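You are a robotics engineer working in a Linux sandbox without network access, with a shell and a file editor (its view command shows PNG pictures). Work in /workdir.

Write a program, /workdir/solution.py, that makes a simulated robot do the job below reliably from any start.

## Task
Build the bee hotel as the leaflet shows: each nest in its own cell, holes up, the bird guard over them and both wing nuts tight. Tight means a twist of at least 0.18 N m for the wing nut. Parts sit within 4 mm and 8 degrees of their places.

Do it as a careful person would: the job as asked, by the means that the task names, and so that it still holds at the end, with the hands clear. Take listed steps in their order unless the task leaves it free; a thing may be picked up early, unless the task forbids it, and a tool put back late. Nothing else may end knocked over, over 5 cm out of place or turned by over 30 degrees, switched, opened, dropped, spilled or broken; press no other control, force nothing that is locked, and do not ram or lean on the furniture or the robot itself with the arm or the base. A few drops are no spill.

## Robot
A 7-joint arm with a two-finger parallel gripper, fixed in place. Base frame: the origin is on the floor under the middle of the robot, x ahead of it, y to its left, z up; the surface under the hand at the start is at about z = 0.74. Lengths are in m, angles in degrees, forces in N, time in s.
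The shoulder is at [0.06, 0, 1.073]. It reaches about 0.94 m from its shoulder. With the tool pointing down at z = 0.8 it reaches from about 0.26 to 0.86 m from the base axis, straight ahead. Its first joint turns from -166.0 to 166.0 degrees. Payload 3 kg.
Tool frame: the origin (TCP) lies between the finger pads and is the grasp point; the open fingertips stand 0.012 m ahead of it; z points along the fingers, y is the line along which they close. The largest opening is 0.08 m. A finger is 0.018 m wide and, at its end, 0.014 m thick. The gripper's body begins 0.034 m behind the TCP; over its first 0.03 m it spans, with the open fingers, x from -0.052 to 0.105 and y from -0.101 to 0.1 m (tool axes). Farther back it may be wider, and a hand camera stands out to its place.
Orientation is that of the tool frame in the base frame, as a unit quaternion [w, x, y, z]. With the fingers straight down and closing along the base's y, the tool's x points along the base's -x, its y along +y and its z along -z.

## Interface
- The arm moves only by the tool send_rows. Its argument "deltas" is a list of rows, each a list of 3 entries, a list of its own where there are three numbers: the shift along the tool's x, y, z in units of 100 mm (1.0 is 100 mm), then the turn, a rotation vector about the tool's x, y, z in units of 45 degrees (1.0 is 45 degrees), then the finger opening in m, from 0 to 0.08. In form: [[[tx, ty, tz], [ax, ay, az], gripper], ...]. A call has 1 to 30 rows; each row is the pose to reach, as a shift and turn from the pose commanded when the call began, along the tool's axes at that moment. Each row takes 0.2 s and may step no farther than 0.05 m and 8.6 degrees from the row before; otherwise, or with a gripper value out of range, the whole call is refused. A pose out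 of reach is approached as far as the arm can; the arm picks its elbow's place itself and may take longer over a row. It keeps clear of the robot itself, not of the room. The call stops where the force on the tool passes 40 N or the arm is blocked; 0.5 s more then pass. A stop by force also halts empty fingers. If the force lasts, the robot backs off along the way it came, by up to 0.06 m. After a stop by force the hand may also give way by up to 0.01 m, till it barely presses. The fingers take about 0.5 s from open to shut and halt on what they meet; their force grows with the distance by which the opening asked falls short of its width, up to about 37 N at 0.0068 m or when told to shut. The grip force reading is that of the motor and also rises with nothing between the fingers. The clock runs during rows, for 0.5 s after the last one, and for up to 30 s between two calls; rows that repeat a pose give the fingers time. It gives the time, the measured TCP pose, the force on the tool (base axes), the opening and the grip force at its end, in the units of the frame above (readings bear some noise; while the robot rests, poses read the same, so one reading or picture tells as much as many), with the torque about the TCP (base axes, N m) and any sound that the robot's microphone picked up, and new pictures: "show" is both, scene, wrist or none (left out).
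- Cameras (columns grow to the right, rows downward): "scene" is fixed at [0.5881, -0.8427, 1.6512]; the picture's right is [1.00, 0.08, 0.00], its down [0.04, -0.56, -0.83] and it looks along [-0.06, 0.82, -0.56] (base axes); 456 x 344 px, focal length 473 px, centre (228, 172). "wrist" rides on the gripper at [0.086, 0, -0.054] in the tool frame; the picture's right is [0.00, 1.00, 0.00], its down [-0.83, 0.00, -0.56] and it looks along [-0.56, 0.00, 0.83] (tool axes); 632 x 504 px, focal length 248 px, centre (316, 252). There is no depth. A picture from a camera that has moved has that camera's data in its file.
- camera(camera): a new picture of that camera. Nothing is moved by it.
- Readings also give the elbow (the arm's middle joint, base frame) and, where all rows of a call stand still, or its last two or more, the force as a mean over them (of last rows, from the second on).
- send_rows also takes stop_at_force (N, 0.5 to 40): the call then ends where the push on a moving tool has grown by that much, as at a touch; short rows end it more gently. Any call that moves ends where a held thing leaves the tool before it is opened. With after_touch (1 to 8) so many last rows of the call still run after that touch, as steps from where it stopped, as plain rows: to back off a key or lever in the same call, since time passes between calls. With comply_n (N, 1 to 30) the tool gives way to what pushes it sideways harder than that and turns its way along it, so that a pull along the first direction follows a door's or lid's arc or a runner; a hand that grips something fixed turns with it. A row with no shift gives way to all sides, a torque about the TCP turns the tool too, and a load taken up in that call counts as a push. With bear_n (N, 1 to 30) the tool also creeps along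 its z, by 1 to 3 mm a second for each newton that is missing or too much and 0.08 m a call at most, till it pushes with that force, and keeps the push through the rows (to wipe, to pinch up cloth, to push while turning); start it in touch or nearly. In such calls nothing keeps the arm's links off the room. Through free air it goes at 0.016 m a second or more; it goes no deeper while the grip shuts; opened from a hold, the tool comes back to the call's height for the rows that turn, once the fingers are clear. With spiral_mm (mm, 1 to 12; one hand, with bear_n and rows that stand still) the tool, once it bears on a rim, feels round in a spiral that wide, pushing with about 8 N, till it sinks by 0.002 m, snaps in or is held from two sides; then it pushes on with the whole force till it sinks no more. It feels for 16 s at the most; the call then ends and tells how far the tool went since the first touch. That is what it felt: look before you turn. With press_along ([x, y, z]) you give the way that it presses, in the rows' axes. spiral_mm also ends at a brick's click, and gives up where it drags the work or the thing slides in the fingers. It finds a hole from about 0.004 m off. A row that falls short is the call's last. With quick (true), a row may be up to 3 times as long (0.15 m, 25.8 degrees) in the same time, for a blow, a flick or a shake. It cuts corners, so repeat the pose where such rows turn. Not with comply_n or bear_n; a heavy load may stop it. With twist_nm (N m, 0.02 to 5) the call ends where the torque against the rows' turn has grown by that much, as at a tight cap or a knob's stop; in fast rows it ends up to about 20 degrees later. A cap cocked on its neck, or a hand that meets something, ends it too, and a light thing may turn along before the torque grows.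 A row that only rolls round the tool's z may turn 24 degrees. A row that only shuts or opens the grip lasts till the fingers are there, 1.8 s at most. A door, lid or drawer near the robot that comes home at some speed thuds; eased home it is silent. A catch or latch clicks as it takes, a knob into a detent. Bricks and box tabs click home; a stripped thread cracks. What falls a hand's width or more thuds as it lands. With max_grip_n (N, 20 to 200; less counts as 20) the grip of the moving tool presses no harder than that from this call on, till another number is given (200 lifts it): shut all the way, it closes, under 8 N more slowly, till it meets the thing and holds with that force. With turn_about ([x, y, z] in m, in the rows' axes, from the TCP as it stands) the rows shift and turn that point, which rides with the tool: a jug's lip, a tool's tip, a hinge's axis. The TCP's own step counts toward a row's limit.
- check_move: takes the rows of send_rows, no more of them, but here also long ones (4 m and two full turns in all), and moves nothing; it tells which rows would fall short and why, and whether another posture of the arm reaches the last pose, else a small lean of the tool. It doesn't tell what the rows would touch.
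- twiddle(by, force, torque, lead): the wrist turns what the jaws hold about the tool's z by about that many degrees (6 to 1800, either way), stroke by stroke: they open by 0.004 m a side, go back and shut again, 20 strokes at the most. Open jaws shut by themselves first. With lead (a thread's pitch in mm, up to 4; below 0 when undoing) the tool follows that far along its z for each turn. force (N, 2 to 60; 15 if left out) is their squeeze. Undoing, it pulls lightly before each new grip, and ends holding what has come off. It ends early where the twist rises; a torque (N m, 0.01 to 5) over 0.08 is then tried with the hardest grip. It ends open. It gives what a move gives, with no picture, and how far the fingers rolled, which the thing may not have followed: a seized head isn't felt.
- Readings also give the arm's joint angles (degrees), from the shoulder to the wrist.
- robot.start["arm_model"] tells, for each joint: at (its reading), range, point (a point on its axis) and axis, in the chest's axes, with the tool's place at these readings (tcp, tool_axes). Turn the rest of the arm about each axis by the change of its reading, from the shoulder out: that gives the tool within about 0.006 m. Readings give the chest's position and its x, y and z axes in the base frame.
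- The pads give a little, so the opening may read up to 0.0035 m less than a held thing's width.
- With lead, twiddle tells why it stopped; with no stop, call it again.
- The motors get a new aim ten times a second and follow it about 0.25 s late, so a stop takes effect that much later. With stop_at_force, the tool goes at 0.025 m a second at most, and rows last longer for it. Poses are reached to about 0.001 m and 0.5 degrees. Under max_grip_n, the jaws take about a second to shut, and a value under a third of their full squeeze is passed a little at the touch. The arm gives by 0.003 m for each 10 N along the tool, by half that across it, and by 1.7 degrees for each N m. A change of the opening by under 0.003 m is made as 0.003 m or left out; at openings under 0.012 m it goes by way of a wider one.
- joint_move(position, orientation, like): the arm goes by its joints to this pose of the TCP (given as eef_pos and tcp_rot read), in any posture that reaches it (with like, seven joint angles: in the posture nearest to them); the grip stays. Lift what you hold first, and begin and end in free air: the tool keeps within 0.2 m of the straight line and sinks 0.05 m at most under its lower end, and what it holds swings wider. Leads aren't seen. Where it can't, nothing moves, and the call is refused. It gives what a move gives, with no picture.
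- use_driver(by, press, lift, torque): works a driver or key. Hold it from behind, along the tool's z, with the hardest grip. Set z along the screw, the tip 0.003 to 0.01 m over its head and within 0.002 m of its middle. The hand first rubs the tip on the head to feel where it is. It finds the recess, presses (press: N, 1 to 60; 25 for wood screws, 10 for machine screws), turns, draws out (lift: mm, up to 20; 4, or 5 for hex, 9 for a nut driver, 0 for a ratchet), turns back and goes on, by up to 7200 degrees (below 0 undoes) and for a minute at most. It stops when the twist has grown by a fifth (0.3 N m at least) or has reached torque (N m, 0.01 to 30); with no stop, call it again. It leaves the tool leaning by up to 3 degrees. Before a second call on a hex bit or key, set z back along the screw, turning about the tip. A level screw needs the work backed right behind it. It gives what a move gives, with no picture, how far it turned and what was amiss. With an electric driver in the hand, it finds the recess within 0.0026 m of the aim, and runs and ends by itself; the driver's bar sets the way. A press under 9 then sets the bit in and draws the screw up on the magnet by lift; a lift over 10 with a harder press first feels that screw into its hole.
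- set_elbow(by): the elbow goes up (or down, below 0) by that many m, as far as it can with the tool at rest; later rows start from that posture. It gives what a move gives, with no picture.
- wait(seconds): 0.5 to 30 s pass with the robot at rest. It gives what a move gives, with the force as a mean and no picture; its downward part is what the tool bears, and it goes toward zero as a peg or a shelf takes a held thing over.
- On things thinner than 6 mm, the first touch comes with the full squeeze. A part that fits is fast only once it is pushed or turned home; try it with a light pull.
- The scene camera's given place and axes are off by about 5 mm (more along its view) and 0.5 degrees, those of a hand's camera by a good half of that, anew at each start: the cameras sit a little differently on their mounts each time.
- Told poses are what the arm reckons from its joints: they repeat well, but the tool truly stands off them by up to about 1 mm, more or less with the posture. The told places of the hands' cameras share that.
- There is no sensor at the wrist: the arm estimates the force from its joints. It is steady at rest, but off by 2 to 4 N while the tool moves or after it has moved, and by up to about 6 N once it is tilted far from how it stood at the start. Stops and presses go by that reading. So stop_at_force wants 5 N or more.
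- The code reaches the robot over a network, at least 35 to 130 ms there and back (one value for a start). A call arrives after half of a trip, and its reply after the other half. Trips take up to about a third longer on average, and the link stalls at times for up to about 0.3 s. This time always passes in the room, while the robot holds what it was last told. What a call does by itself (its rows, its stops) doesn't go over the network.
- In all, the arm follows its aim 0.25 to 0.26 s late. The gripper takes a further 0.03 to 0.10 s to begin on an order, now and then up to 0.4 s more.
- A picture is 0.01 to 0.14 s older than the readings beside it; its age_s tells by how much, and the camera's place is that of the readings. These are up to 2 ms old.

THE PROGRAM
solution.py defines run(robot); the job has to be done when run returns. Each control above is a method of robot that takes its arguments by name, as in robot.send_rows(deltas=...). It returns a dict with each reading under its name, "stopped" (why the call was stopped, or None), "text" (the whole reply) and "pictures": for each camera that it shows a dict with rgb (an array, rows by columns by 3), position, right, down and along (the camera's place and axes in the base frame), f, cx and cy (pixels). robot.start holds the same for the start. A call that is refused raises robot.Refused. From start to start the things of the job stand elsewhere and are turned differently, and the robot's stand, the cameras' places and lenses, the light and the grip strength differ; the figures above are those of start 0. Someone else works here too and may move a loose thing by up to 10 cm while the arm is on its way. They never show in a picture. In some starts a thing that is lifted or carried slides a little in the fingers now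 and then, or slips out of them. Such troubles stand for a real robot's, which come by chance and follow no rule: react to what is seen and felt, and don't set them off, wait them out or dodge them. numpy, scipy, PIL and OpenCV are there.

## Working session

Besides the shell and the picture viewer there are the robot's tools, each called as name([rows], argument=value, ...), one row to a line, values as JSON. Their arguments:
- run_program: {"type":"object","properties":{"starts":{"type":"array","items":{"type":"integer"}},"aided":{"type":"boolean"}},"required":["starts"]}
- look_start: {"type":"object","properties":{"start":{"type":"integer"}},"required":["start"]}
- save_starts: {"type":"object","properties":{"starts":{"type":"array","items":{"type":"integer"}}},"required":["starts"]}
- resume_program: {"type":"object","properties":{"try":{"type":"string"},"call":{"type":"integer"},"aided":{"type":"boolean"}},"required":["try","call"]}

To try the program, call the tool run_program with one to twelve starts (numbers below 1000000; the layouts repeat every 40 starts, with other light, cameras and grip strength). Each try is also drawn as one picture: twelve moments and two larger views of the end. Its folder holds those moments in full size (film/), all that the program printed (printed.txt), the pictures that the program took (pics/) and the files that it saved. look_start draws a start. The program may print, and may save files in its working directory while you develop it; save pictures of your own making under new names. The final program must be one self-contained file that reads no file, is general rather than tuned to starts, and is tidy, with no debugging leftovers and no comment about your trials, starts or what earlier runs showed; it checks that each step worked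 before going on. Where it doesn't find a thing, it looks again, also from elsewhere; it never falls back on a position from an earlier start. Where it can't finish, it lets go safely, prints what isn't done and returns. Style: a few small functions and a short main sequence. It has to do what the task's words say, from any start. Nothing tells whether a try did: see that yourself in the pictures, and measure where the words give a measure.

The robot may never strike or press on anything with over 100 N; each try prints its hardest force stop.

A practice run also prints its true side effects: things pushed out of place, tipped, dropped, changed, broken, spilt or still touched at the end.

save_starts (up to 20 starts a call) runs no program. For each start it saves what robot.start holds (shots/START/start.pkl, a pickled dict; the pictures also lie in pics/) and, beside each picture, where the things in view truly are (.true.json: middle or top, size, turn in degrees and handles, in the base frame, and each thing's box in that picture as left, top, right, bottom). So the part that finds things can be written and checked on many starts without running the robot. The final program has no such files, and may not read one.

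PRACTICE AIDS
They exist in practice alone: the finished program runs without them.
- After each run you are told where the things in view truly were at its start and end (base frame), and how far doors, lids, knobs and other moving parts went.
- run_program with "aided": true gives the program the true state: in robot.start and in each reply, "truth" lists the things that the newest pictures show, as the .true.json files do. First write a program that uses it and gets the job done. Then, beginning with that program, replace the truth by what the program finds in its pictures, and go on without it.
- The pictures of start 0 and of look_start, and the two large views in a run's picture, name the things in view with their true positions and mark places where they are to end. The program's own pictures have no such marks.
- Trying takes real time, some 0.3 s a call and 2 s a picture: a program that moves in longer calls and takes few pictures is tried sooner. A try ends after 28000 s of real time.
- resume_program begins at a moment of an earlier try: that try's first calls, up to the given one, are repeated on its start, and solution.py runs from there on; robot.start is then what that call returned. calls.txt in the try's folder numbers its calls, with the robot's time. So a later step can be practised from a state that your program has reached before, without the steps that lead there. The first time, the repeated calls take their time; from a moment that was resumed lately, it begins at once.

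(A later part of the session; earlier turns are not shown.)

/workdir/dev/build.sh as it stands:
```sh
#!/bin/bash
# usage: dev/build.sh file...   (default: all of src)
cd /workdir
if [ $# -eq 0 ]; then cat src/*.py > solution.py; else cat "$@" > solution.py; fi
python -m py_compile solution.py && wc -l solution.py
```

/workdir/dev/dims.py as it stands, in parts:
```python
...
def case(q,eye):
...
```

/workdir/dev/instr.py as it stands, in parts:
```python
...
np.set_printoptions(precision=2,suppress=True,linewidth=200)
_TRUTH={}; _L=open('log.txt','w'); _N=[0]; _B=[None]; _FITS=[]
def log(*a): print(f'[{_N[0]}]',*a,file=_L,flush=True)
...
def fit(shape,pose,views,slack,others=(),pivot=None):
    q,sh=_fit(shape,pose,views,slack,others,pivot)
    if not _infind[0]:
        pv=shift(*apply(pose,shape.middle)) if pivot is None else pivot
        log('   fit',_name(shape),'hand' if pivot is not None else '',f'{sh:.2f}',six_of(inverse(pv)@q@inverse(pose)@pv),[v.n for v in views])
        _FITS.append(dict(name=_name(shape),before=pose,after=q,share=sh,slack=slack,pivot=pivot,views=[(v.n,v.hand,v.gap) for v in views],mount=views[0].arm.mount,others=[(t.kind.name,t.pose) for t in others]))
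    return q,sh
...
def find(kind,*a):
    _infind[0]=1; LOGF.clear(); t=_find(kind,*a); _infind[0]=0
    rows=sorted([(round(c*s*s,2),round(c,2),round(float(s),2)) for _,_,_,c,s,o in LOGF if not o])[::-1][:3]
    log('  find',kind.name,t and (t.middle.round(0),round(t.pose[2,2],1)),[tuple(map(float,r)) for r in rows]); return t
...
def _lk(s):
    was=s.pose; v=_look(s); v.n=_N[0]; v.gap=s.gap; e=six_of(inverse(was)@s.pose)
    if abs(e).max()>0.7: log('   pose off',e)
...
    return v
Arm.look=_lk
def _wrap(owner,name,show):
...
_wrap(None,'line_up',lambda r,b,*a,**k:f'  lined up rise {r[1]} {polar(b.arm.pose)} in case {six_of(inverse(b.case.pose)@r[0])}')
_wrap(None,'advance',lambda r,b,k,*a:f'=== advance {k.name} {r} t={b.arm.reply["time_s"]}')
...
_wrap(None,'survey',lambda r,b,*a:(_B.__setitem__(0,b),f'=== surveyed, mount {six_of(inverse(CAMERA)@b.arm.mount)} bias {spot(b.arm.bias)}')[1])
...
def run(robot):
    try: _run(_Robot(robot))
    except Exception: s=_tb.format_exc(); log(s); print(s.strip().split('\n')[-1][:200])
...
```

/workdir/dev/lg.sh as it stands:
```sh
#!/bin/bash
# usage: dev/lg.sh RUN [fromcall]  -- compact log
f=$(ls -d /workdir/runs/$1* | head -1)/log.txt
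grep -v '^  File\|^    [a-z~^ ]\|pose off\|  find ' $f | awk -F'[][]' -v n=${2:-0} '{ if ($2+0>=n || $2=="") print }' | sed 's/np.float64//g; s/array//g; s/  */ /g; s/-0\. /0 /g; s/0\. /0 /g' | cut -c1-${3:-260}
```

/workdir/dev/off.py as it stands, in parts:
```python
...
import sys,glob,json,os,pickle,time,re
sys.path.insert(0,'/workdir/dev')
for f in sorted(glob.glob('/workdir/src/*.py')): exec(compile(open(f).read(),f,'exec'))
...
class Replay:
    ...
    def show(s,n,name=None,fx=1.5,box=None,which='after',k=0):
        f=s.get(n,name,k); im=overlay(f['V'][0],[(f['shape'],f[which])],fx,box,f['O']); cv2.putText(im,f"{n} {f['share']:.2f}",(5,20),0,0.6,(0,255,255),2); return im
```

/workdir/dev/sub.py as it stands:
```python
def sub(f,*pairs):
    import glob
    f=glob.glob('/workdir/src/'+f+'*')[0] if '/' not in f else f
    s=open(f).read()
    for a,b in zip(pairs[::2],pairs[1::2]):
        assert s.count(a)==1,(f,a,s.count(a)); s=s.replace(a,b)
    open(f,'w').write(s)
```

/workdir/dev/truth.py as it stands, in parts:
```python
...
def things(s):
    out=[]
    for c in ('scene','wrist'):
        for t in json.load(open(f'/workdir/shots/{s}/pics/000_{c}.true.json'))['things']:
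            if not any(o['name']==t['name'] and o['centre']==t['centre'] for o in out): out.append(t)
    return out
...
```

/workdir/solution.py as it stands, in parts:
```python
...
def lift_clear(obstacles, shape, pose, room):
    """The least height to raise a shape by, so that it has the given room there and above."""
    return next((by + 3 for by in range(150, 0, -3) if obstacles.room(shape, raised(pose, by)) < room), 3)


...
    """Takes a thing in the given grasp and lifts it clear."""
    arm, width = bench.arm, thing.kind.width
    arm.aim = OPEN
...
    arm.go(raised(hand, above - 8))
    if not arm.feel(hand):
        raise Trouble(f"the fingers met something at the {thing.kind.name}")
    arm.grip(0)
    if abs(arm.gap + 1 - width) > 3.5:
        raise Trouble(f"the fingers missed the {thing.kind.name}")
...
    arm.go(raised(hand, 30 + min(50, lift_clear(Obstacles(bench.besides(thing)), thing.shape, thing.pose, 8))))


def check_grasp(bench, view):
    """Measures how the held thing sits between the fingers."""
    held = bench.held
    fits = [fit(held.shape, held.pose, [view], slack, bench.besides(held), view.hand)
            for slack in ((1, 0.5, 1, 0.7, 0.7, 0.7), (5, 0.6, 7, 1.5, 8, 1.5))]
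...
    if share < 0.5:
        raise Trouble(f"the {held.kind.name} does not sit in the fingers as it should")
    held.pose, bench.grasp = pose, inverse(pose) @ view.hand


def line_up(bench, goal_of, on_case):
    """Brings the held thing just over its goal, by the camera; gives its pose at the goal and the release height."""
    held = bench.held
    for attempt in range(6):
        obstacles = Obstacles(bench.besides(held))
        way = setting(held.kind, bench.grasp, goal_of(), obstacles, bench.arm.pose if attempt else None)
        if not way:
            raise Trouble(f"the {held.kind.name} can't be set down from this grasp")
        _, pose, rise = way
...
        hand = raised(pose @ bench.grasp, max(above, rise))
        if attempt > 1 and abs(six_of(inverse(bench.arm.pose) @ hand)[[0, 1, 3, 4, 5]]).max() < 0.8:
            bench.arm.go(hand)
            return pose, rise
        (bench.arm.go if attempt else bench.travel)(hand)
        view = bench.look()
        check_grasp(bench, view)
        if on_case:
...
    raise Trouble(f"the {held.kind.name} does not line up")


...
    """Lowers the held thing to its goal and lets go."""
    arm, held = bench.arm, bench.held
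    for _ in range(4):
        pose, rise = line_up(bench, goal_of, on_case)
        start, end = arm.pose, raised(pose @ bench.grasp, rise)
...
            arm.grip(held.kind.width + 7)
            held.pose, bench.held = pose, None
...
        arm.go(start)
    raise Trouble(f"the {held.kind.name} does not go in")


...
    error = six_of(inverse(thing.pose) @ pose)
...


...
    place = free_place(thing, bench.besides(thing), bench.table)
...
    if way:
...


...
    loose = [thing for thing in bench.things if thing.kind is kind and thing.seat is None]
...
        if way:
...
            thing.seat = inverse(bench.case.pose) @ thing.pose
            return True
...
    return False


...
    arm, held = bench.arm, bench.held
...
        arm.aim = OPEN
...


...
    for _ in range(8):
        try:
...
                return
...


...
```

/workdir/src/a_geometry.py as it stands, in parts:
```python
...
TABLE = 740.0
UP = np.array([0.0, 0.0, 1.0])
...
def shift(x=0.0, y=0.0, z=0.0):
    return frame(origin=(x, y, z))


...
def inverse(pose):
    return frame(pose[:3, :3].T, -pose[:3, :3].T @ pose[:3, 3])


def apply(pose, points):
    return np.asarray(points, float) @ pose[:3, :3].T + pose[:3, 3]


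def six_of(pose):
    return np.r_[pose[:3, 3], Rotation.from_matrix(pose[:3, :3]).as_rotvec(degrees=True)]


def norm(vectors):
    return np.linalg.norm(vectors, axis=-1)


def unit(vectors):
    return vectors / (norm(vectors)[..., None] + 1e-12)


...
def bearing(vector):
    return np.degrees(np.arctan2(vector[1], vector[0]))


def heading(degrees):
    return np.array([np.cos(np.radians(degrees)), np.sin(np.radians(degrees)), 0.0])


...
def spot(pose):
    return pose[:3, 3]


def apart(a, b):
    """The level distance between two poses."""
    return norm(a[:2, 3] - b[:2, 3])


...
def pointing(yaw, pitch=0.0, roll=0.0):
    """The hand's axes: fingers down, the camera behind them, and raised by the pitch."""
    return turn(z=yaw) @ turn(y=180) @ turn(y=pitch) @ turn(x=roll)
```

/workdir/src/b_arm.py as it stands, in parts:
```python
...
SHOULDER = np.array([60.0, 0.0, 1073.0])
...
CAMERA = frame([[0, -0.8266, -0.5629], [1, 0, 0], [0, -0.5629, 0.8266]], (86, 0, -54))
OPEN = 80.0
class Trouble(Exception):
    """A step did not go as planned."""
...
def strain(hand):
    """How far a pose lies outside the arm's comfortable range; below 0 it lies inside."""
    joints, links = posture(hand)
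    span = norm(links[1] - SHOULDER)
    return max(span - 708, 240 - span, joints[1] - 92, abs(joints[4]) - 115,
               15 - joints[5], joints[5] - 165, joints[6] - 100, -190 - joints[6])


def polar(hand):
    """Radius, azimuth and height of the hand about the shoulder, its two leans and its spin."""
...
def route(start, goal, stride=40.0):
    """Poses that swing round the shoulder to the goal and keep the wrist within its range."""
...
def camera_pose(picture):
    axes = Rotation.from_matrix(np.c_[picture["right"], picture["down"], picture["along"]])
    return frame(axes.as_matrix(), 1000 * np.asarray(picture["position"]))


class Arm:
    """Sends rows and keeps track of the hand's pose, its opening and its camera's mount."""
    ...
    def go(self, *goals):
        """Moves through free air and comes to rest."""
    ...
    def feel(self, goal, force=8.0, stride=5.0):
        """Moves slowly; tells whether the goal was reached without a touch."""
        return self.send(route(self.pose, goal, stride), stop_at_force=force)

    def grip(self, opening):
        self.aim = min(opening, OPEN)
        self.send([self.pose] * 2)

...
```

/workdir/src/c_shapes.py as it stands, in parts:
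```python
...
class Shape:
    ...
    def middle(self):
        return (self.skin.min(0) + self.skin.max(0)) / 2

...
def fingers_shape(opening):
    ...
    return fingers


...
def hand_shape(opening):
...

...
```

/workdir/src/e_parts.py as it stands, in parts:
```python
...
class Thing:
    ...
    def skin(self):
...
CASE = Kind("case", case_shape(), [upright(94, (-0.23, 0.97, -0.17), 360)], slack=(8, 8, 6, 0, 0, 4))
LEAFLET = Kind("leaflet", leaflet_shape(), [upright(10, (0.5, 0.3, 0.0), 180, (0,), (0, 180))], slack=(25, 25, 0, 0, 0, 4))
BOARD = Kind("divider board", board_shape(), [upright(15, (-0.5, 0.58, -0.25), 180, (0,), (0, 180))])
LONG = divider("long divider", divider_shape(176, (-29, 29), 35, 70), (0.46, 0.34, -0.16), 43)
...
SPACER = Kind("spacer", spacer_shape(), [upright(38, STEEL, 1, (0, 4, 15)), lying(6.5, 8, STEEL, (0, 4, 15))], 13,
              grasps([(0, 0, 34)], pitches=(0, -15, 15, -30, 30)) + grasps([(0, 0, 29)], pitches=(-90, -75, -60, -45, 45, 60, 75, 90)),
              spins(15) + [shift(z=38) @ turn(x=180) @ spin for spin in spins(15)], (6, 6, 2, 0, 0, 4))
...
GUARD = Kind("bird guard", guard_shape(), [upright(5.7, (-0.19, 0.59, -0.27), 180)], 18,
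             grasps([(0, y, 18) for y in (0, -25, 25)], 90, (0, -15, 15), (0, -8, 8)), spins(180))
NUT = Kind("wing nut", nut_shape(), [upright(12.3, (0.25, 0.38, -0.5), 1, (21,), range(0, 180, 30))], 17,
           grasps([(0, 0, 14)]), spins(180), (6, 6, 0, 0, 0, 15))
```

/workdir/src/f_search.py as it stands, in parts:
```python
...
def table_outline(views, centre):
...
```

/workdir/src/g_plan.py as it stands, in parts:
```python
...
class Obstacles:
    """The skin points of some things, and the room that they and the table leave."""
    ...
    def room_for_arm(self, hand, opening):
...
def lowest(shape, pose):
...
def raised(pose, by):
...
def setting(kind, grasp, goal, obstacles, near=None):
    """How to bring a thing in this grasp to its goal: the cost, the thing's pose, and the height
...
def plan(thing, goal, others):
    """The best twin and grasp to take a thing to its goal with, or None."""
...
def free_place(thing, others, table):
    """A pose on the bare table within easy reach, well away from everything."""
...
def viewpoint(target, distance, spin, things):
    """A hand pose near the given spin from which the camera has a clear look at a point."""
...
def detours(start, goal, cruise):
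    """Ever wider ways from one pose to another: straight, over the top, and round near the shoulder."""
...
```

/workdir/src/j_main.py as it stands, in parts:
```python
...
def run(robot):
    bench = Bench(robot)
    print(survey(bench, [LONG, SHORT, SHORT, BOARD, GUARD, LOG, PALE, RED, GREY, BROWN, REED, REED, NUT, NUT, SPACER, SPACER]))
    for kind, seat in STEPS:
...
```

```bash
cd /workdir && python - <<'E'
import sys; sys.path.insert(0,'dev')
from sub import sub
sub('e_','''    seat: np.ndarray = None

''','''    seat: np.ndarray = None
    lost: bool = False

''')
sub('g_','''    obstacles, ray = Obstacles(things), unit(CAMERA[:3, :3] @ (0, -0.25, 1))
    options = product(range(-90, 181, 30), (10, -10, -25), (distance, distance + 70, distance + 140))
    for yaw, pitch, far in sorted(options, key=lambda o: abs(o[0] - spin) - 3 * o[1] + o[2]):
''','''    obstacles, ray = Obstacles(things), unit(CAMERA[:3, :3] @ (0, -0.2, 1))
    options = product(range(-90, 181, 30), (0, 15, -20), (distance, distance + 70, distance + 140))
    for yaw, pitch, far in sorted(options, key=lambda o: abs(o[0] - spin) + 3 * abs(o[1]) + o[2]):
''','''def detours(start, goal, cruise):
    """Ever wider ways from one pose to another: straight, over the top, and round near the shoulder."""
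    if apart(start, goal) < 150:
        yield [goal]
    for height, radius in ((cruise, 999), (cruise + 60, 999), (cruise + 120, 999), (cruise + 60, 620), (1130, 520)):
''','''def detours(start, goal, cruise):
    """Ever wider ways from one pose to another: straight, over the top, and round near the shoulder."""
    if apart(start, goal) < 150:
        yield [goal]
    for height, radius in [*((cruise + more, 999) for more in (0, 30, 60, 120, 180)), (cruise + 120, 620), (1130, 520)]:
''')
E
cat > src/h_bench.py <<'E'
# ---------------------------------------------------------------- the bench

class Bench:
    """The arm, the things that it has seen, and the one that it holds."""

    def __init__(self, robot):
        self.arm, self.things, self.held, self.grasp = Arm(robot), [], None, None
        scene = camera_pose(robot.start["pictures"]["scene"])
        self.middle = spot(scene) + scene[:3, 2] * (TABLE - scene[2, 3]) / scene[2, 2]
        self.table = self.case = None

    def besides(self, *things):
        return [other for other in self.things if other not in things and not other.lost]

    def travel(self, goal):
        """Goes to a pose by the first way that keeps the hand and its load clear of everything."""
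        arm, obstacles = self.arm, Obstacles(self.besides(self.held))
        loads = [(self.held.shape, inverse(self.grasp))] if self.held else []

        def room(hand):
            return min([obstacles.room_for_arm(hand, max(arm.gap, arm.aim)),
                        *(obstacles.room(shape, hand @ pose) for shape, pose in loads)])

        hang = max(hand[2, 3] - lowest(shape, hand @ pose) for hand in (arm.pose, goal)
                   for shape, pose in [(hand_shape(0), np.eye(4)), *loads])
        needed = min(12, 0.7 * min(room(arm.pose), room(goal)) - 1.5)
        for corners in detours(arm.pose, goal, TABLE + (110 if loads else 170) + hang):
            poses = [pose for a, b in zip([arm.pose, *corners], corners) for pose in route(a, b, 15)]
            if all(strain(pose) < 9 and room(pose) > needed for pose in poses):
                return arm.go(*corners)
        raise Trouble("there is no clear way for the arm")

    def look(self):
        view = self.arm.look()
        if self.held:
            self.held.pose = self.arm.pose @ inverse(self.grasp)
        return view

    def look_at(self, point, distance, spin=45):
        self.travel(viewpoint(point, distance, spin, self.besides(self.held)))
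        return self.look()

    def sweep(self, radius=570, spin=90):
        """Pictures along an arc high over the table."""
        azimuths, views = bearing(self.middle - SHOULDER) + np.linspace(-56, 52, 8), []
        for azimuth in azimuths if polar(self.arm.pose)[1] < azimuths[4] else azimuths[::-1]:
            axes, eye = pointing(azimuth + spin, 19), SHOULDER + radius * heading(azimuth) + 52 * UP
            self.travel(shift(*(eye - spot(axes @ CAMERA))) @ axes)
            views.append(self.look())
        return views

    def refit(self, thing, views, across=5):
        """Brings a thing's pose up to date; tells whether the views show it about where it was."""
        slack = (across, across, 1.5 * (thing.kind is SPACER), 0, 0, across * (2 if thing.kind is NUT else 0.8))
        pose, share = fit(thing.shape, thing.pose, views, slack, self.besides(thing))
        there = share > (0.42 if norm(apply(pose, thing.shape.middle) - thing.middle) < 2 else 0.55)
        if there:
            self.place(thing, pose)
        return there

    def place(self, thing, pose):
        thing.pose, thing.lost = pose, False
        for part in self.things:
            if part.seat is not None:
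                part.pose = self.case.pose @ part.seat

    def discover(self, kinds, views):
        """Adds what the views show of the kinds; gives the kinds that they don't show."""
        missing = []
        for kind in kinds:
            thing = find(kind, views, self.things, self.table, self.middle, 650)
            (self.things if thing else missing).append(thing or kind)
        return missing

    def locate(self, thing, spin):
        """Takes a close look at a thing and at its neighbours."""
        top = np.r_[thing.middle[:2], min(thing.skin[:, 2].max(), TABLE + 90)]
        view = self.look_at(top, 240 if thing.kind in (CASE, GUARD, LONG) else 190, spin)
        self.expect(thing, view)
        return view

    def expect(self, thing, view):
        if not self.refit(thing, [view]):
            thing.lost = True
            raise Trouble(f"the {thing.kind.name} is not where it was")

    def search(self, thing):
        """Looks for a lost thing, first round its last place and then over the whole table."""
        centre = np.r_[thing.middle[:2], TABLE + 45]
        for radius, look in ((200, lambda: [self.look_at(centre, 300, spin) for spin in (-45, 45, 135)]), (700, self.sweep)):
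            found = find(thing.kind, look(), self.besides(thing), self.table, centre, radius)
            if found:
                return self.place(thing, found.pose)
        raise Trouble(f"the {thing.kind.name} is nowhere to be seen")


def calibrate(case, views):
    level = raised(case.pose, TABLE - case.pose[2, 3])
    case.pose, _ = fit(case.shape, level, views, (8, 8, 0, 0, 0, 3, 3, 3, 4, 0.5, 0.5, 0.5))


def survey(bench, kinds):
    """Finds the case and the leaflet, measures the camera's mount on the case, and finds all else."""
    views = bench.sweep()
    bench.table = table_outline(views, bench.middle)
    if bench.discover([CASE], views):
        raise Trouble("the case is nowhere to be seen")
    bench.case = case = bench.things[0]
    calibrate(case, views)
    if bench.discover([LEAFLET], views):
        raise Trouble("the leaflet is nowhere to be seen")
    rounds = [bench.look_at(apply(case.pose, (0, 25, 82)), 270, spin) for spin in (150, 60, -30, -90)]
    calibrate(case, rounds)
    bench.table = table_outline(views, bench.middle)
    return [kind.name for kind in bench.discover(kinds, views + rounds)]


E
cat > src/i_handle.py <<'E'
# ---------------------------------------------------------------- handling

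def lift_clear(obstacles, shape, pose, room):
    """The least height to raise a shape by, so that it has the given room there and above."""
    return next((by + 3 for by in range(150, 0, -3) if obstacles.room(shape, raised(pose, by)) < room), 3)


def pick(bench, thing, twin, grasp):
    """Takes a thing in the given grasp and lifts it clear."""
    arm, width = bench.arm, thing.kind.width
    arm.aim = OPEN
    far = bench.locate(thing, polar(thing.pose @ twin @ grasp)[5])
    above = thing.skin[:, 2].max() + 22 - lowest(fingers_shape(0), thing.pose @ twin @ grasp)
    bench.travel(raised(thing.pose @ twin @ grasp, above))
    near = bench.look()
    bench.expect(thing, near)
    bench.refit(thing, [near, far], 2)
    arm.aim, hand = width + 12, thing.pose @ twin @ grasp
    arm.go(raised(hand, above - 8))
    if not arm.feel(hand):
        raise Trouble(f"the fingers met something at the {thing.kind.name}")
    arm.grip(0)
    if abs(arm.gap + 1 - width) > 3.5:
        raise Trouble(f"the fingers missed the {thing.kind.name}")
    thing.pose, bench.held, bench.grasp = thing.pose @ twin, thing, grasp
    arm.go(raised(hand, 30 + min(50, lift_clear(Obstacles(bench.besides(thing)), thing.shape, thing.pose, 8))))


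def check_grasp(bench, view):
    """Measures how the held thing sits between the fingers."""
    held = bench.held
    fits = [fit(held.shape, held.pose, [view], slack, bench.besides(held), view.hand)
            for slack in ((1, 0.5, 1, 0.7, 0.7, 0.7), (5, 0.6, 7, 1.5, 8, 1.5))]
    pose, share = fits[int(fits[1][1] > fits[0][1] + 0.1)]
    if share < 0.5:
        raise Trouble(f"the {held.kind.name} does not sit in the fingers as it should")
    held.pose, bench.grasp = pose, inverse(pose) @ view.hand


def line_up(bench, goal_of, on_case):
    """Brings the held thing just over its goal, by the camera; gives its pose at the goal and the release height."""
    held = bench.held
    for attempt in range(6):
        obstacles = Obstacles(bench.besides(held))
        way = setting(held.kind, bench.grasp, goal_of(), obstacles, bench.arm.pose if attempt else None)
        if not way:
            raise Trouble(f"the {held.kind.name} can't be set down from this grasp")
        _, pose, rise = way
        above = lift_clear(obstacles, held.shape, pose, 5) + (15 if attempt == 0 else 0)
        hand = raised(pose @ bench.grasp, max(above, rise))
        if attempt > 1 and abs(six_of(inverse(bench.arm.pose) @ hand)[[0, 1, 3, 4, 5]]).max() < 0.8:
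            bench.arm.go(hand)
            return pose, rise
        (bench.arm.go if attempt else bench.travel)(hand)
        view = bench.look()
        check_grasp(bench, view)
        if on_case:
            bench.expect(bench.case, view)
    raise Trouble(f"the {held.kind.name} does not line up")


def put(bench, goal_of, on_case):
    """Lowers the held thing to its goal and lets go."""
    arm, held = bench.arm, bench.held
    for _ in range(4):
        pose, rise = line_up(bench, goal_of, on_case)
        start, end = arm.pose, raised(pose @ bench.grasp, rise)
        if arm.feel(end) or arm.pose[2, 3] < end[2, 3] + 6:
            arm.grip(held.kind.width + 7)
            held.pose, bench.held = pose, None
            return arm.go(raised(arm.pose, 75))
        arm.go(start)
    raise Trouble(f"the {held.kind.name} does not go in")


def confirm(bench, thing):
    """Checks on a fresh picture that a thing is within 4 mm and 5 degrees of where it was put."""
    pose, share = fit(thing.shape, thing.pose, [bench.look()], (1, 1, 6, 1, 1, 2), bench.besides(thing))
    error = six_of(inverse(thing.pose) @ pose)
    if share < 0.4 or norm(error[:3]) > 4 or norm(error[3:]) > 5:
        thing.lost = True
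        raise Trouble(f"the {thing.kind.name} is not where it was put")


def set_aside(bench, thing):
    """Moves a thing to a free place within easy reach; tells whether the hand can get at it."""
    place = free_place(thing, bench.besides(thing), bench.table)
    way = plan(thing, place, bench.besides(thing))
    if way:
        pick(bench, thing, *way)
        put(bench, lambda: place, False)
    return bool(way)


def advance(bench, kind, seat):
    """Makes one move toward having a thing of the kind in the seat; tells whether it is there."""
    loose = [thing for thing in bench.things if thing.kind is kind and thing.seat is None]
    for thing in loose:
        way = plan(thing, bench.case.pose @ seat, bench.besides(thing))
        if way:
            pick(bench, thing, *way)
            put(bench, lambda: bench.case.pose @ seat, True)
            confirm(bench, thing)
            thing.seat = inverse(bench.case.pose) @ thing.pose
            return True
    nests = [other for other in bench.besides(*loose) if other.kind.width == 50 and other.seat is None]
    nests.sort(key=lambda other: apart(other.pose, loose[0].pose))
    if not any(set_aside(bench, thing) for thing in [*loose, *nests[:2]]):
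        raise Trouble(f"the hand can't get at the {kind.name}")
    return False


def recover(bench):
    """Frees the hand after a trouble and finds again what has been lost."""
    arm, held = bench.arm, bench.held
    if held and arm.gap < held.kind.width - 4:
        held.pose, held.lost, bench.held = arm.pose @ inverse(bench.grasp), True, None
    if not bench.held:
        arm.grip(min(arm.gap + 8, OPEN))
        arm.go(raised(arm.pose, max(0, TABLE + 200 - arm.pose[2, 3])))
        arm.aim = OPEN
    for thing in bench.things:
        if thing.lost:
            bench.search(thing)
    if bench.held:
        raise Trouble("dev: still held")


def persist(bench, step, *details):
    for _ in range(8):
        try:
            if step(bench, *details):
                return
        except Trouble:
            recover(bench)
    raise Trouble("dev: gave up")


E
python - <<'E'
import sys; sys.path.insert(0,'/workdir/dev')
from sub import sub
sub('j_','install(bench, kind, seat)','persist(bench, advance, kind, seat)')
sub('/workdir/dev/instr.py',"_wrap(None,'install',lambda r,b,k,*a:f'=== installed {k.name} t={b.arm.reply[\"time_s\"]}')","_wrap(None,'advance',lambda r,b,k,*a:f'=== advance {k.name} {r} t={b.arm.reply[\"time_s\"]}')\n_wrap(None,'recover',lambda r,b:f'=== recovered')",
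"    if abs(e).max()>0.7: log('   pose off',e)\n","""    if abs(e).max()>0.7: log('   pose off',e)
    b=_B[0]; tr=s.robot.last.get('truth')
    if b and tr:
        _TRUTH[_N[0]]=tr
        for t in b.things:
            c=[x for x in tr if x['name'].endswith(t.kind.name)]
            if not c or t.kind in (CASE,LEAFLET,BOARD): continue
            m=apply(s.pose@inverse(b.grasp),t.shape.middle) if t is b.held else t.middle
            x=min(c,key=lambda x:norm(1000*np.array(x['centre'])-m)); e=1000*np.array(x['centre'])-m
            if t is b.held: log('   TRUE held',t.kind.name,'err(tool)',e@s.pose[:3,:3],'tilt',x['tilt'],'believed',round(np.degrees(np.arccos(min(1,abs((s.pose@inverse(b.grasp))[2,2])))),1))
            elif norm(e)>6 and (len(c)>1 or sum(o.kind is t.kind for o in b.things)==1): log('   TRUE off',t.kind.name,e,'at',x['centre'],'tilt',x['tilt'])
""","_L=open('log.txt','w');","_TRUTH={}; _L=open('log.txt','w');",
"    _pk.dump(_FITS,open('fits.pkl','wb'))","    _pk.dump(_FITS,open('fits.pkl','wb')); _pk.dump(_TRUTH,open('truth.pkl','wb'))",
"log(s); print(s[-400:])","log(s); print(s.strip().split('\\n')[-1][:200])")
E
dev/build.sh src/*.py dev/instr.py
```

```text
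1210 solution.py
```

run_program(starts=[0,41,44,2,3,6], aided=true)

```text
start 0: the program ran to its end; ended at 283 s after 177 calls; force stops 0; side effects: none; picture: runs/015_start0/film.png
truly, at the start (base frame, m): bee hotel case middle [0.423, 0.431, 0.814], turned -78.0 degrees; long divider middle [0.577, 0.189, 0.79], turned -35.0 degrees; short divider middle [0.519, 0.154, 0.79], turned -35.0 degrees; spacer middle [0.723, 0.294, 0.759], turned -92.0 degrees; short divider middle [0.486, 0.106, 0.79], turned -35.0 degrees; spacer middle [0.586, 0.306, 0.759], turned 119.0 degrees; pale nest block middle [0.155, 0.542, 0.785], turned 5.0 degrees; reed bundle middle [-0.007, 0.553, 0.785], turned -10.0 degrees; red nest block middle [0.082, 0.587, 0.785], turned -126.0 degrees; grey nest block middle [0.193, 0.63, 0.785], turned -100.0 degrees; brown nest block middle [0.319, 0.679, 0.785], turned 106.0 degrees; reed bundle middle [0.064, 0.754, 0.785], turned -168.0 degrees; nest log middle [0.255, 0.311, 0.785], turned 97.0 degrees; bird guard middle [0.804, 0.307, 0.748], turned -73.0 degrees; wing nut middle [0.647, 0.065, 0.772], turned -35.0 degrees; wing nut middle [0.614, 0.018, 0.772], turned -35.0 degrees
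truly, at the end (base frame, m): bee hotel case middle [0.423, 0.432, 0.814], turned -78.0 degrees; long divider middle [0.388, 0.424, 0.788], turned 102.0 degrees; short divider middle [0.382, 0.453, 0.788], turned 12.0 degrees; spacer middle [0.448, 0.437, 0.842], turned -66.0 degrees; short divider middle [0.394, 0.396, 0.788], turned 12.0 degrees; spacer middle [0.329, 0.411, 0.842], turned 124.0 degrees; pale nest block middle [0.155, 0.542, 0.785], turned 5.0 degrees; reed bundle middle [-0.007, 0.553, 0.785], turned -10.0 degrees; red nest block middle [0.082, 0.587, 0.785], turned -126.0 degrees; grey nest block middle [0.193, 0.63, 0.785], turned -100.0 degrees; brown nest block middle [0.319, 0.679, 0.785], turned 106.0 degrees; reed bundle middle [0.418, 0.43, 0.798], turned -126.0 degrees; nest log middle [0.48, 0.443, 0.798], turned 54.0 degrees; bird guard middle [0.804, 0.307, 0.748], turned -73.0 degrees; wing nut middle [0.647, 0.065, 0.772], turned -35.0 degrees; wing nut middle [0.614, 0.018, 0.772], turned -35.0 degrees
[]
<run_path>.Trouble: the reed bundle is nowhere to be seen

start 41: the program ran to its end; ended at 196 s after 121 calls; force stops 0; side effects: hotel spacer0 is still touched; picture: runs/015_start41/film.png
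truly, at the start (base frame, m): bee hotel case middle [0.39, 0.511, 0.814], turned 50.0 degrees; long divider middle [0.516, 0.315, 0.79], turned -43.0 degrees; short divider middle [0.453, 0.289, 0.79], turned -43.0 degrees; spacer middle [0.303, 0.394, 0.759], turned -159.0 degrees; short divider middle [0.414, 0.246, 0.79], turned -43.0 degrees; spacer middle [0.427, 0.272, 0.774], turned -92.0 degrees; pale nest block middle [0.13, 0.566, 0.785], turned -43.0 degrees; reed bundle middle [0.148, 0.775, 0.785], turned -78.0 degrees; red nest block middle [0.058, 0.838, 0.785], turned 170.0 degrees; grey nest block middle [0.209, 0.628, 0.785], turned 119.0 degrees; brown nest block middle [0.316, 0.848, 0.785], turned 1.0 degrees; reed bundle middle [0.096, 0.691, 0.785], turned 44.0 degrees; nest log middle [0.265, 0.352, 0.785], turned -70.0 degrees; bird guard middle [0.717, 0.414, 0.748], turned -116.0 degrees; wing nut middle [0.567, 0.183, 0.772], turned -43.0 degrees; wing nut middle [0.528, 0.14, 0.772], turned -43.0 degrees
truly, at the end (base frame, m): bee hotel case middle [0.392, 0.509, 0.814], turned 51.0 degrees; long divider middle [0.419, 0.487, 0.788], turned -129.0 degrees; short divider middle [0.401, 0.464, 0.788], turned -39.0 degrees; spacer middle [0.373, 0.528, 0.924], turned 119.0 degrees; short divider middle [0.438, 0.509, 0.788], turned -39.0 degrees; spacer middle [0.468, 0.449, 0.842], turned -70.0 degrees; pale nest block middle [0.13, 0.566, 0.785], turned -43.0 degrees; reed bundle middle [0.148, 0.775, 0.785], turned -78.0 degrees; red nest block middle [0.058, 0.838, 0.785], turned 170.0 degrees; grey nest block middle [0.209, 0.628, 0.785], turned 119.0 degrees; brown nest block middle [0.316, 0.848, 0.785], turned 1.0 degrees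; reed bundle middle [0.096, 0.691, 0.785], turned 44.0 degrees; nest log middle [0.696, 0.046, 0.785], turned -131.0 degrees; bird guard middle [0.717, 0.414, 0.748], turned -116.0 degrees; wing nut middle [0.568, 0.183, 0.772], turned -43.0 degrees; wing nut middle [0.528, 0.14, 0.772], turned -43.0 degrees
[]
<run_path>.Trouble: dev: still held

start 44: the program ran to its end; ended at 351 s after 253 calls; force stops 0; side effects: none; picture: runs/015_start44/film.png
truly, at the start (base frame, m): bee hotel case middle [0.66, 0.111, 0.814], turned 1.0 degrees; long divider middle [0.597, -0.16, 0.79], turned -90.0 degrees; short divider middle [0.535, -0.132, 0.79], turned -90.0 degrees; spacer middle [0.443, -0.206, 0.759], turned -160.0 degrees; short divider middle [0.477, -0.132, 0.79], turned -90.0 degrees; spacer middle [0.419, -0.305, 0.759], turned -31.0 degrees; pale nest block middle [0.781, 0.443, 0.785], turned -112.0 degrees; reed bundle middle [0.514, 0.579, 0.785], turned 58.0 degrees; red nest block middle [0.614, 0.466, 0.785], turned 111.0 degrees; grey nest block middle [0.559, 0.376, 0.785], turned -86.0 degrees; brown nest block middle [0.691, 0.349, 0.785], turned 0.0 degrees; reed bundle middle [0.565, 0.292, 0.785], turned -110.0 degrees; nest log middle [0.739, 0.578, 0.785], turned 79.0 degrees; bird guard middle [0.804, -0.169, 0.748], turned -95.0 degrees; wing nut middle [0.535, -0.288, 0.772], turned -90.0 degrees; wing nut middle [0.477, -0.288, 0.772], turned -90.0 degrees
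truly, at the end (base frame, m): bee hotel case middle [0.66, 0.111, 0.814], turned 1.0 degrees; long divider middle [0.66, 0.076, 0.788], turned -179.0 degrees; short divider middle [0.631, 0.076, 0.788], turned -90.0 degrees; spacer middle [0.66, 0.137, 0.842], turned -114.0 degrees; short divider middle [0.689, 0.077, 0.788], turned -89.0 degrees; spacer middle [0.661, 0.015, 0.842], turned 26.0 degrees; pale nest block middle [0.507, -0.498, 0.785], turned -136.0 degrees; reed bundle middle [0.471, 0.526, 0.785], turned 65.0 degrees; red nest block middle [0.466, 0.216, 0.785], turned 118.0 degrees; grey nest block middle [0.574, 0.43, 0.785], turned -50.0 degrees; brown nest block middle [0.457, 0.334, 0.785], turned -48.0 degrees; reed bundle middle [0.565, 0.292, 0.785], turned -110.0 degrees; nest log middle [0.739, 0.578, 0.785], turned 79.0 degrees; bird guard middle [0.804, -0.169, 0.748], turned -95.0 degrees; wing nut middle [0.535, -0.288, 0.772], turned -90.0 degrees; wing nut middle [0.477, -0.288, 0.772], turned -90.0 degrees
[]
<run_path>.Trouble: dev: gave up

start 2: the program ran to its end; ended at 355 s after 237 calls; force stops 0; side effects: hotel reeds1 is still touched; picture: runs/015_start2/film.png
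truly, at the start (base frame, m): bee hotel case middle [0.468, 0.384, 0.814], turned -128.0 degrees; long divider middle [0.577, 0.124, 0.79], turned -44.0 degrees; short divider middle [0.514, 0.099, 0.79], turned -44.0 degrees; spacer middle [0.637, 0.262, 0.759], turned -32.0 degrees; short divider middle [0.474, 0.057, 0.79], turned -44.0 degrees; spacer middle [0.665, 0.011, 0.774], turned -24.0 degrees; pale nest block middle [0.175, 0.412, 0.785], turned -52.0 degrees; reed bundle middle [0.104, 0.582, 0.785], turned 31.0 degrees; red nest block middle [0.289, 0.51, 0.785], turned -132.0 degrees; grey nest block middle [0.386, 0.572, 0.785], turned 47.0 degrees; brown nest block middle [0.288, 0.311, 0.785], turned 49.0 degrees; reed bundle middle [0.357, 0.232, 0.785], turned 11.0 degrees; nest log middle [0.187, 0.661, 0.785], turned 53.0 degrees; bird guard middle [0.806, 0.281, 0.748], turned 148.0 degrees; wing nut middle [0.626, -0.009, 0.772], turned -44.0 degrees; wing nut middle [0.586, -0.051, 0.772], turned -44.0 degrees
truly, at the end (base frame, m): bee hotel case middle [0.468, 0.384, 0.814], turned -128.0 degrees; long divider middle [0.44, 0.406, 0.788], turned 52.0 degrees; short divider middle [0.421, 0.383, 0.788], turned -38.0 degrees; spacer middle [0.488, 0.368, 0.842], turned -37.0 degrees; short divider middle [0.457, 0.429, 0.788], turned -38.0 degrees; spacer middle [0.391, 0.444, 0.842], turned 29.0 degrees; pale nest block middle [0.498, 0.433, 0.798], turned -128.0 degrees; reed bundle middle [0.463, 0.388, 0.798], turned 9.0 degrees; red nest block middle [0.427, 0.341, 0.798], turned 142.0 degrees; grey nest block middle [0.453, 0.469, 0.798], turned -39.0 degrees; brown nest block middle [0.417, 0.423, 0.798], turned -128.0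 degrees; reed bundle middle [0.381, 0.378, 0.872], turned 18.0 degrees; nest log middle [0.514, 0.348, 0.798], turned 31.0 degrees; bird guard middle [0.806, 0.281, 0.748], turned 148.0 degrees; wing nut middle [0.626, -0.009, 0.772], turned -44.0 degrees; wing nut middle [0.586, -0.051, 0.772], turned -44.0 degrees
[]
<run_path>.Trouble: dev: still held

start 3: the program ran to its end; ended at 231 s after 134 calls; force stops 8, the hardest at 86 N; side effects: none; picture: runs/015_start3/film.png
truly, at the start (base frame, m): bee hotel case middle [0.499, 0.494, 0.814], turned -63.0 degrees; long divider middle [0.617, 0.252, 0.79], turned -46.0 degrees; short divider middle [0.553, 0.229, 0.79], turned -46.0 degrees; spacer middle [0.681, 0.45, 0.759], turned -39.0 degrees; short divider middle [0.511, 0.188, 0.79], turned -46.0 degrees; spacer middle [0.4, 0.359, 0.759], turned -144.0 degrees; pale nest block middle [0.243, 0.861, 0.785], turned -135.0 degrees; reed bundle middle [0.217, 0.466, 0.785], turned 71.0 degrees; red nest block middle [0.328, 0.405, 0.785], turned -52.0 degrees; grey nest block middle [0.308, 0.667, 0.785], turned -162.0 degrees; brown nest block middle [0.054, 0.784, 0.785], turned -45.0 degrees; reed bundle middle [0.106, 0.651, 0.785], turned 116.0 degrees; nest log middle [0.18, 0.712, 0.785], turned 87.0 degrees; bird guard middle [0.739, 0.332, 0.748], turned -27.0 degrees; wing nut middle [0.662, 0.117, 0.772], turned -46.0 degrees; wing nut middle [0.62, 0.077, 0.772], turned -46.0 degrees
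truly, at the end (base frame, m): bee hotel case middle [0.499, 0.494, 0.814], turned -63.0 degrees; long divider middle [0.468, 0.477, 0.788], turned -63.0 degrees; short divider middle [0.481, 0.452, 0.788], turned -153.0 degrees; spacer middle [0.413, 0.45, 0.842], turned -72.0 degrees; short divider middle [0.455, 0.504, 0.788], turned -153.0 degrees; spacer middle [0.4, 0.359, 0.759], turned -144.0 degrees; pale nest block middle [0.243, 0.861, 0.785], turned -135.0 degrees; reed bundle middle [0.217, 0.466, 0.785], turned 71.0 degrees; red nest block middle [0.328, 0.405, 0.785], turned -52.0 degrees; grey nest block middle [0.308, 0.667, 0.785], turned -162.0 degrees; brown nest block middle [0.054, 0.784, 0.785], turned -45.0 degrees; reed bundle middle [0.106, 0.651, 0.785], turned 116.0 degrees; nest log middle [0.18, 0.712, 0.785], turned 87.0 degrees; bird guard middle [0.739, 0.332, 0.748], turned -27.0 degrees; divider board middle [0.593, 0.187, 0.754], turned -46.0 degrees
[]
<run_path>.Trouble: dev: gave up

start 6: the program ran to its end; ended at 385 s after 243 calls; force stops 0; side effects: hotel guard is still touched; picture: runs/015_start6/film.png
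truly, at the start (base frame, m): bee hotel case middle [0.379, 0.487, 0.814], turned -48.0 degrees; long divider middle [0.497, 0.196, 0.79], turned -45.0 degrees; short divider middle [0.434, 0.171, 0.79], turned -45.0 degrees; spacer middle [0.606, 0.396, 0.759], turned 90.0 degrees; short divider middle [0.393, 0.13, 0.79], turned -45.0 degrees; spacer middle [0.276, 0.314, 0.759], turned -76.0 degrees; pale nest block middle [0.04, 0.667, 0.785], turned 171.0 degrees; reed bundle middle [0.207, 0.366, 0.785], turned 19.0 degrees; red nest block middle [0.038, 0.802, 0.785], turned -133.0 degrees; grey nest block middle [0.226, 0.625, 0.785], turned 15.0 degrees; brown nest block middle [0.112, 0.743, 0.785], turned 32.0 degrees; reed bundle middle [0.164, 0.559, 0.785], turned -160.0 degrees; nest log middle [0.128, 0.441, 0.785], turned -141.0 degrees; bird guard middle [0.601, 0.28, 0.748], turned -50.0 degrees; wing nut middle [0.544, 0.061, 0.772], turned -45.0 degrees; wing nut middle [0.503, 0.02, 0.772], turned -45.0 degrees
truly, at the end (base frame, m): bee hotel case middle [0.379, 0.487, 0.814], turned -48.0 degrees; long divider middle [0.353, 0.463, 0.788], turned -48.0 degrees; short divider middle [0.334, 0.484, 0.788], turned -138.0 degrees; spacer middle [0.308, 0.421, 0.842], turned 123.0 degrees; short divider middle [0.373, 0.441, 0.788], turned 42.0 degrees; pale nest block middle [0.336, 0.524, 0.798], turned 132.0 degrees; reed bundle middle [0.371, 0.399, 0.798], turned 32.0 degrees; red nest block middle [0.414, 0.44, 0.798], turned -138.0 degrees; grey nest block middle [0.293, 0.485, 0.798], turned 42.0 degrees; brown nest block middle [0.332, 0.442, 0.798], turned -48.0 degrees; reed bundle middle [0.377, 0.482, 0.798], turned -73.0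 degrees; nest log middle [0.421, 0.525, 0.798], turned 164.0 degrees; bird guard middle [0.353, 0.464, 0.914], turned -48.0 degrees; wing nut middle [0.544, 0.061, 0.772], turned -45.0 degrees; wing nut middle [0.503, 0.02, 0.772], turned -45.0 degrees; leaflet middle [0.555, 0.651, 0.873], turned -51.0 degrees
[]
<run_path>.Trouble: there is no place to look from
```

```bash
cd /workdir; dev/lg.sh 015_start3 100 420 | grep -v 'fit case' | head -30
```

```text
[100] CALL send_rows {} | time_s: 172.3 ; eef_pos: [0.4036, 0.3703, 0.8955] ; ft_force: [-0.7, 0.8, -0.3] ; mean force: [-0.16, 0.64, -0.29] ; wrist_torque: [-0.02, -0.18, 0.16] ; opening: 0.0802 ; grasp_force: 0.0 ; joint angles: [20.5, 10.3, 26.0, 136.0, -6.7, 35.4, -24.8] ; stops so far: 1, the hardest at 86 N
[101] fit spacer 0.81 [-0.01 0.09 -0.21 0 0 0 ] [101]
[102] CALL send_rows {} | time_s: 176.1 ; eef_pos: [0.4005, 0.3585, 0.8347] ; ft_force: [-0.5, 0.9, -0.3] ; wrist_torque: [-0.03, -0.17, 0.12] ; opening: 0.0802 ; grasp_force: 0.0 ; joint angles: [13.2, 19.5, 35.6, 140.1, 79.2, 9.2, -122.7] ; stops so far: 2, the hardest at 86 N ; stopped in row 15: the force on the tool passed its limit at 75 N (the readings are from after the stop); the commanded pose is now the me
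[102] TROUBLE in advance : the arm did not arrive (stopped in row 15: the force on the tool passed its limit at 75 N (the readings are from after the stop); the commanded pose is now the measured one)
[103] CALL send_rows {} | time_s: 177.1 ; eef_pos: [0.4008, 0.3586, 0.8346] ; ft_force: [-1.9, 0.6, 3.1] ; mean force: [-1.63, 0.48, 3.35] ; wrist_torque: [-0.06, -0.37, 0.12] ; opening: 0.0794 ; grasp_force: 0.1 ; joint angles: [13.2, 19.5, 35.6, 140.1, 79.1, 9.3, -122.5] ; stops so far: 2, the hardest at 86 N
[103] grip 80.0 gap 79.4 f 0.1 
[104] CALL send_rows {} | time_s: 178.8 ; eef_pos: [0.4013, 0.3591, 0.9392] ; ft_force: [0.1, 1.7, -1.1] ; mean force: [0.32, 2.5, -0.96] ; wrist_torque: [-0.04, -0.24, 0.1] ; opening: 0.0802 ; grasp_force: 0.1 ; joint angles: [13.7, -0.9, 32.5, 145.6, 60.0, 23.8, -97.5] ; stops so far: 2, the hardest at 86 N
[104] === recovered 
[104] plan spacer [493.91 46.55 772.89 20.63 -21.78 43.45] g [0 0 34.] 
[105] CALL send_rows {} | time_s: 181.2 ; eef_pos: [0.4027, 0.3708, 0.8958] ; ft_force: [0.1, 1.2, 1.1] ; mean force: [-0.17, 1.26, 0.91] ; wrist_torque: [-0.03, -0.17, 0.18] ; opening: 0.0802 ; grasp_force: 0.1 ; joint angles: [21.8, 10.1, 25.0, 136.0, -7.3, 35.3, -24.1] ; stops so far: 2, the hardest at 86 N
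[106] fit spacer 0.82 [-0.01 -0.14 -0.27 0 0 0 ] [106]
[107] CALL send_rows {} | time_s: 185.0 ; eef_pos: [0.3999, 0.3592, 0.8356] ; ft_force: [0.3, 1.9, 0.5] ; wrist_torque: [-0.21, -0.15, 0.21] ; opening: 0.0794 ; grasp_force: 0.5 ; joint angles: [14.6, 18.9, 34.1, 140.2, 79.3, 10.3, -122.1] ; stops so far: 3, the hardest at 86 N ; stopped in row 15: the force on the tool passed its limit at 62 N (the readings are from after the stop); the commanded pose is now the mea
[107] TROUBLE in advance : the arm did not arrive (stopped in row 15: the force on the tool passed its limit at 62 N (the readings are from after the stop); the commanded pose is now the measured one)
[108] CALL send_rows {} | time_s: 186.1 ; eef_pos: [0.3999, 0.3592, 0.8356] ; ft_force: [1.2, 1.1, 0.0] ; mean force: [1.26, 1.01, 0.29] ; wrist_torque: [-0.11, -0.11, 0.22] ; opening: 0.0802 ; grasp_force: 0.1 ; joint angles: [14.7, 18.8, 34.0, 140.2, 79.0, 10.4, -121.7] ; stops so far: 3, the hardest at 86 N
[108] grip 80.0 gap 80.2 f 0.1 
[109] CALL send_rows {} | time_s: 187.7 ; eef_pos: [0.4001, 0.359, 0.9397] ; ft_force: [0.6, 1.4, -0.1] ; mean force: [0.57, 1.33, 0.34] ; wrist_torque: [-0.16, -0.09, 0.13] ; opening: 0.0802 ; grasp_force: 0.1 ; joint angles: [15.0, -1.1, 31.2, 145.7, 60.3, 24.1, -97.5] ; stops so far: 3, the hardest at 86 N
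[109] === recovered 
[109] plan spacer [493.8 46.54 772.62 20.64 -21.77 43.46] g [ 0 0 34.] 
[110] CALL send_rows {} | time_s: 190.2 ; eef_pos: [0.4021, 0.3701, 0.8955] ; ft_force: [0.3, 0.2, 0.1] ; mean force: [0.26, 0.08, 0.19] ; wrist_torque: [0.03, -0.1, 0.24] ; opening: 0.0802 ; grasp_force: 0.1 ; joint angles: [22.6, 9.8, 24.2, 136.6, -7.0, 34.7, -24.3] ; stops so far: 3, the hardest at 86 N
[111] fit spacer 0.80 [ 0.07 0.37 -0.21 0 0 0 ] [111]
[112] CALL send_rows {} | time_s: 192.4 ; eef_pos: [0.4012, 0.3584, 0.8325] ; ft_force: [-1.1, 1.9, 0.2] ; wrist_torque: [-0.17, -0.25, 0.11] ; opening: 0.0802 ; grasp_force: 0.0 ; joint angles: [-11.2, 29.1, 53.8, 149.0, 17.6, -7.3, -72.9] ; stops so far: 4, the hardest at 86 N ; stopped in row 7: the force on the tool passed its limit at 45 N (the readings are from after the stop); the commanded pose is now the mea
[112] TROUBLE in advance : the arm did not arrive (stopped in row 7: the force on the tool passed its limit at 45 N (the readings are from after the stop); the commanded pose is now the measured one)
[113] CALL send_rows {} | time_s: 193.4 ; eef_pos: [0.4016, 0.358, 0.8324] ; ft_force: [-0.8, 0.3, 3.0] ; mean force: [-0.94, 0.48, 2.91] ; wrist_torque: [-0.24, -0.23, 0.2] ; opening: 0.0798 ; grasp_force: 0.0 ; joint angles: [-11.4, 28.8, 53.8, 148.8, 17.5, -6.2, -72.5] ; stops so far: 4, the hardest at 86 N
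[113] grip 80.0 gap 79.8 f 0.0 
[114] CALL send_rows {} | time_s: 195.1 ; eef_pos: [0.4038, 0.3592, 0.9389] ; ft_force: [0.5, 2.2, -0.6] ; mean force: [0.13, 1.85, 0.0] ; wrist_torque: [-0.31, -0.23, 0.09] ; opening: 0.0802 ; grasp_force: 0.1 ; joint angles: [-50.1, 14.9, 94.1, 149.9, 21.2, 11.1, -68.4] ; stops so far: 4, the hardest at 86 N
[114] === recovered 
[114] plan spacer [494.12 46.56 772.41 20.63 -21.78 43.44] g [ 0 0 34.] 
[115] CALL send_rows {} | time_s: 197.6 ; eef_pos: [0.4039, 0.3714, 0.8954] ; ft_force: [-1.0, 0.5, -0.3] ; mean force: [-0.83, 0.75, -0.4] ; wrist_torque: [-0.02, -0.22, 0.23] ; opening: 0.0802 ; grasp_force: 0.1 ; joint angles: [-2.5, 14.7, 48.6, 135.0, -17.1, 37.4, -17.6] ; stops so far: 4, the hardest at 86 N
[116] fit spacer 0.85 [-0.08 -0.24 -0.21 0 0 0 ] [116]
[117] CALL send_rows {} | time_s: 201.4 ; eef_pos: [0.4007, 0.3579, 0.8345] ; ft_force: [0.0, 1.6, 0.1] ; wrist_torque: [-0.11, -0.2, 0.25] ; opening: 0.0802 ; grasp_force: 0.1 ; joint angles: [-12.4, 29.2, 58.5, 145.6, 45.5, -2.5, -97.6] ; stops so far: 5, the hardest at 86 N ; stopped in row 15: the force on the tool passed its limit at 84 N (the readings are from after the stop); the commanded pose is now the meas
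```

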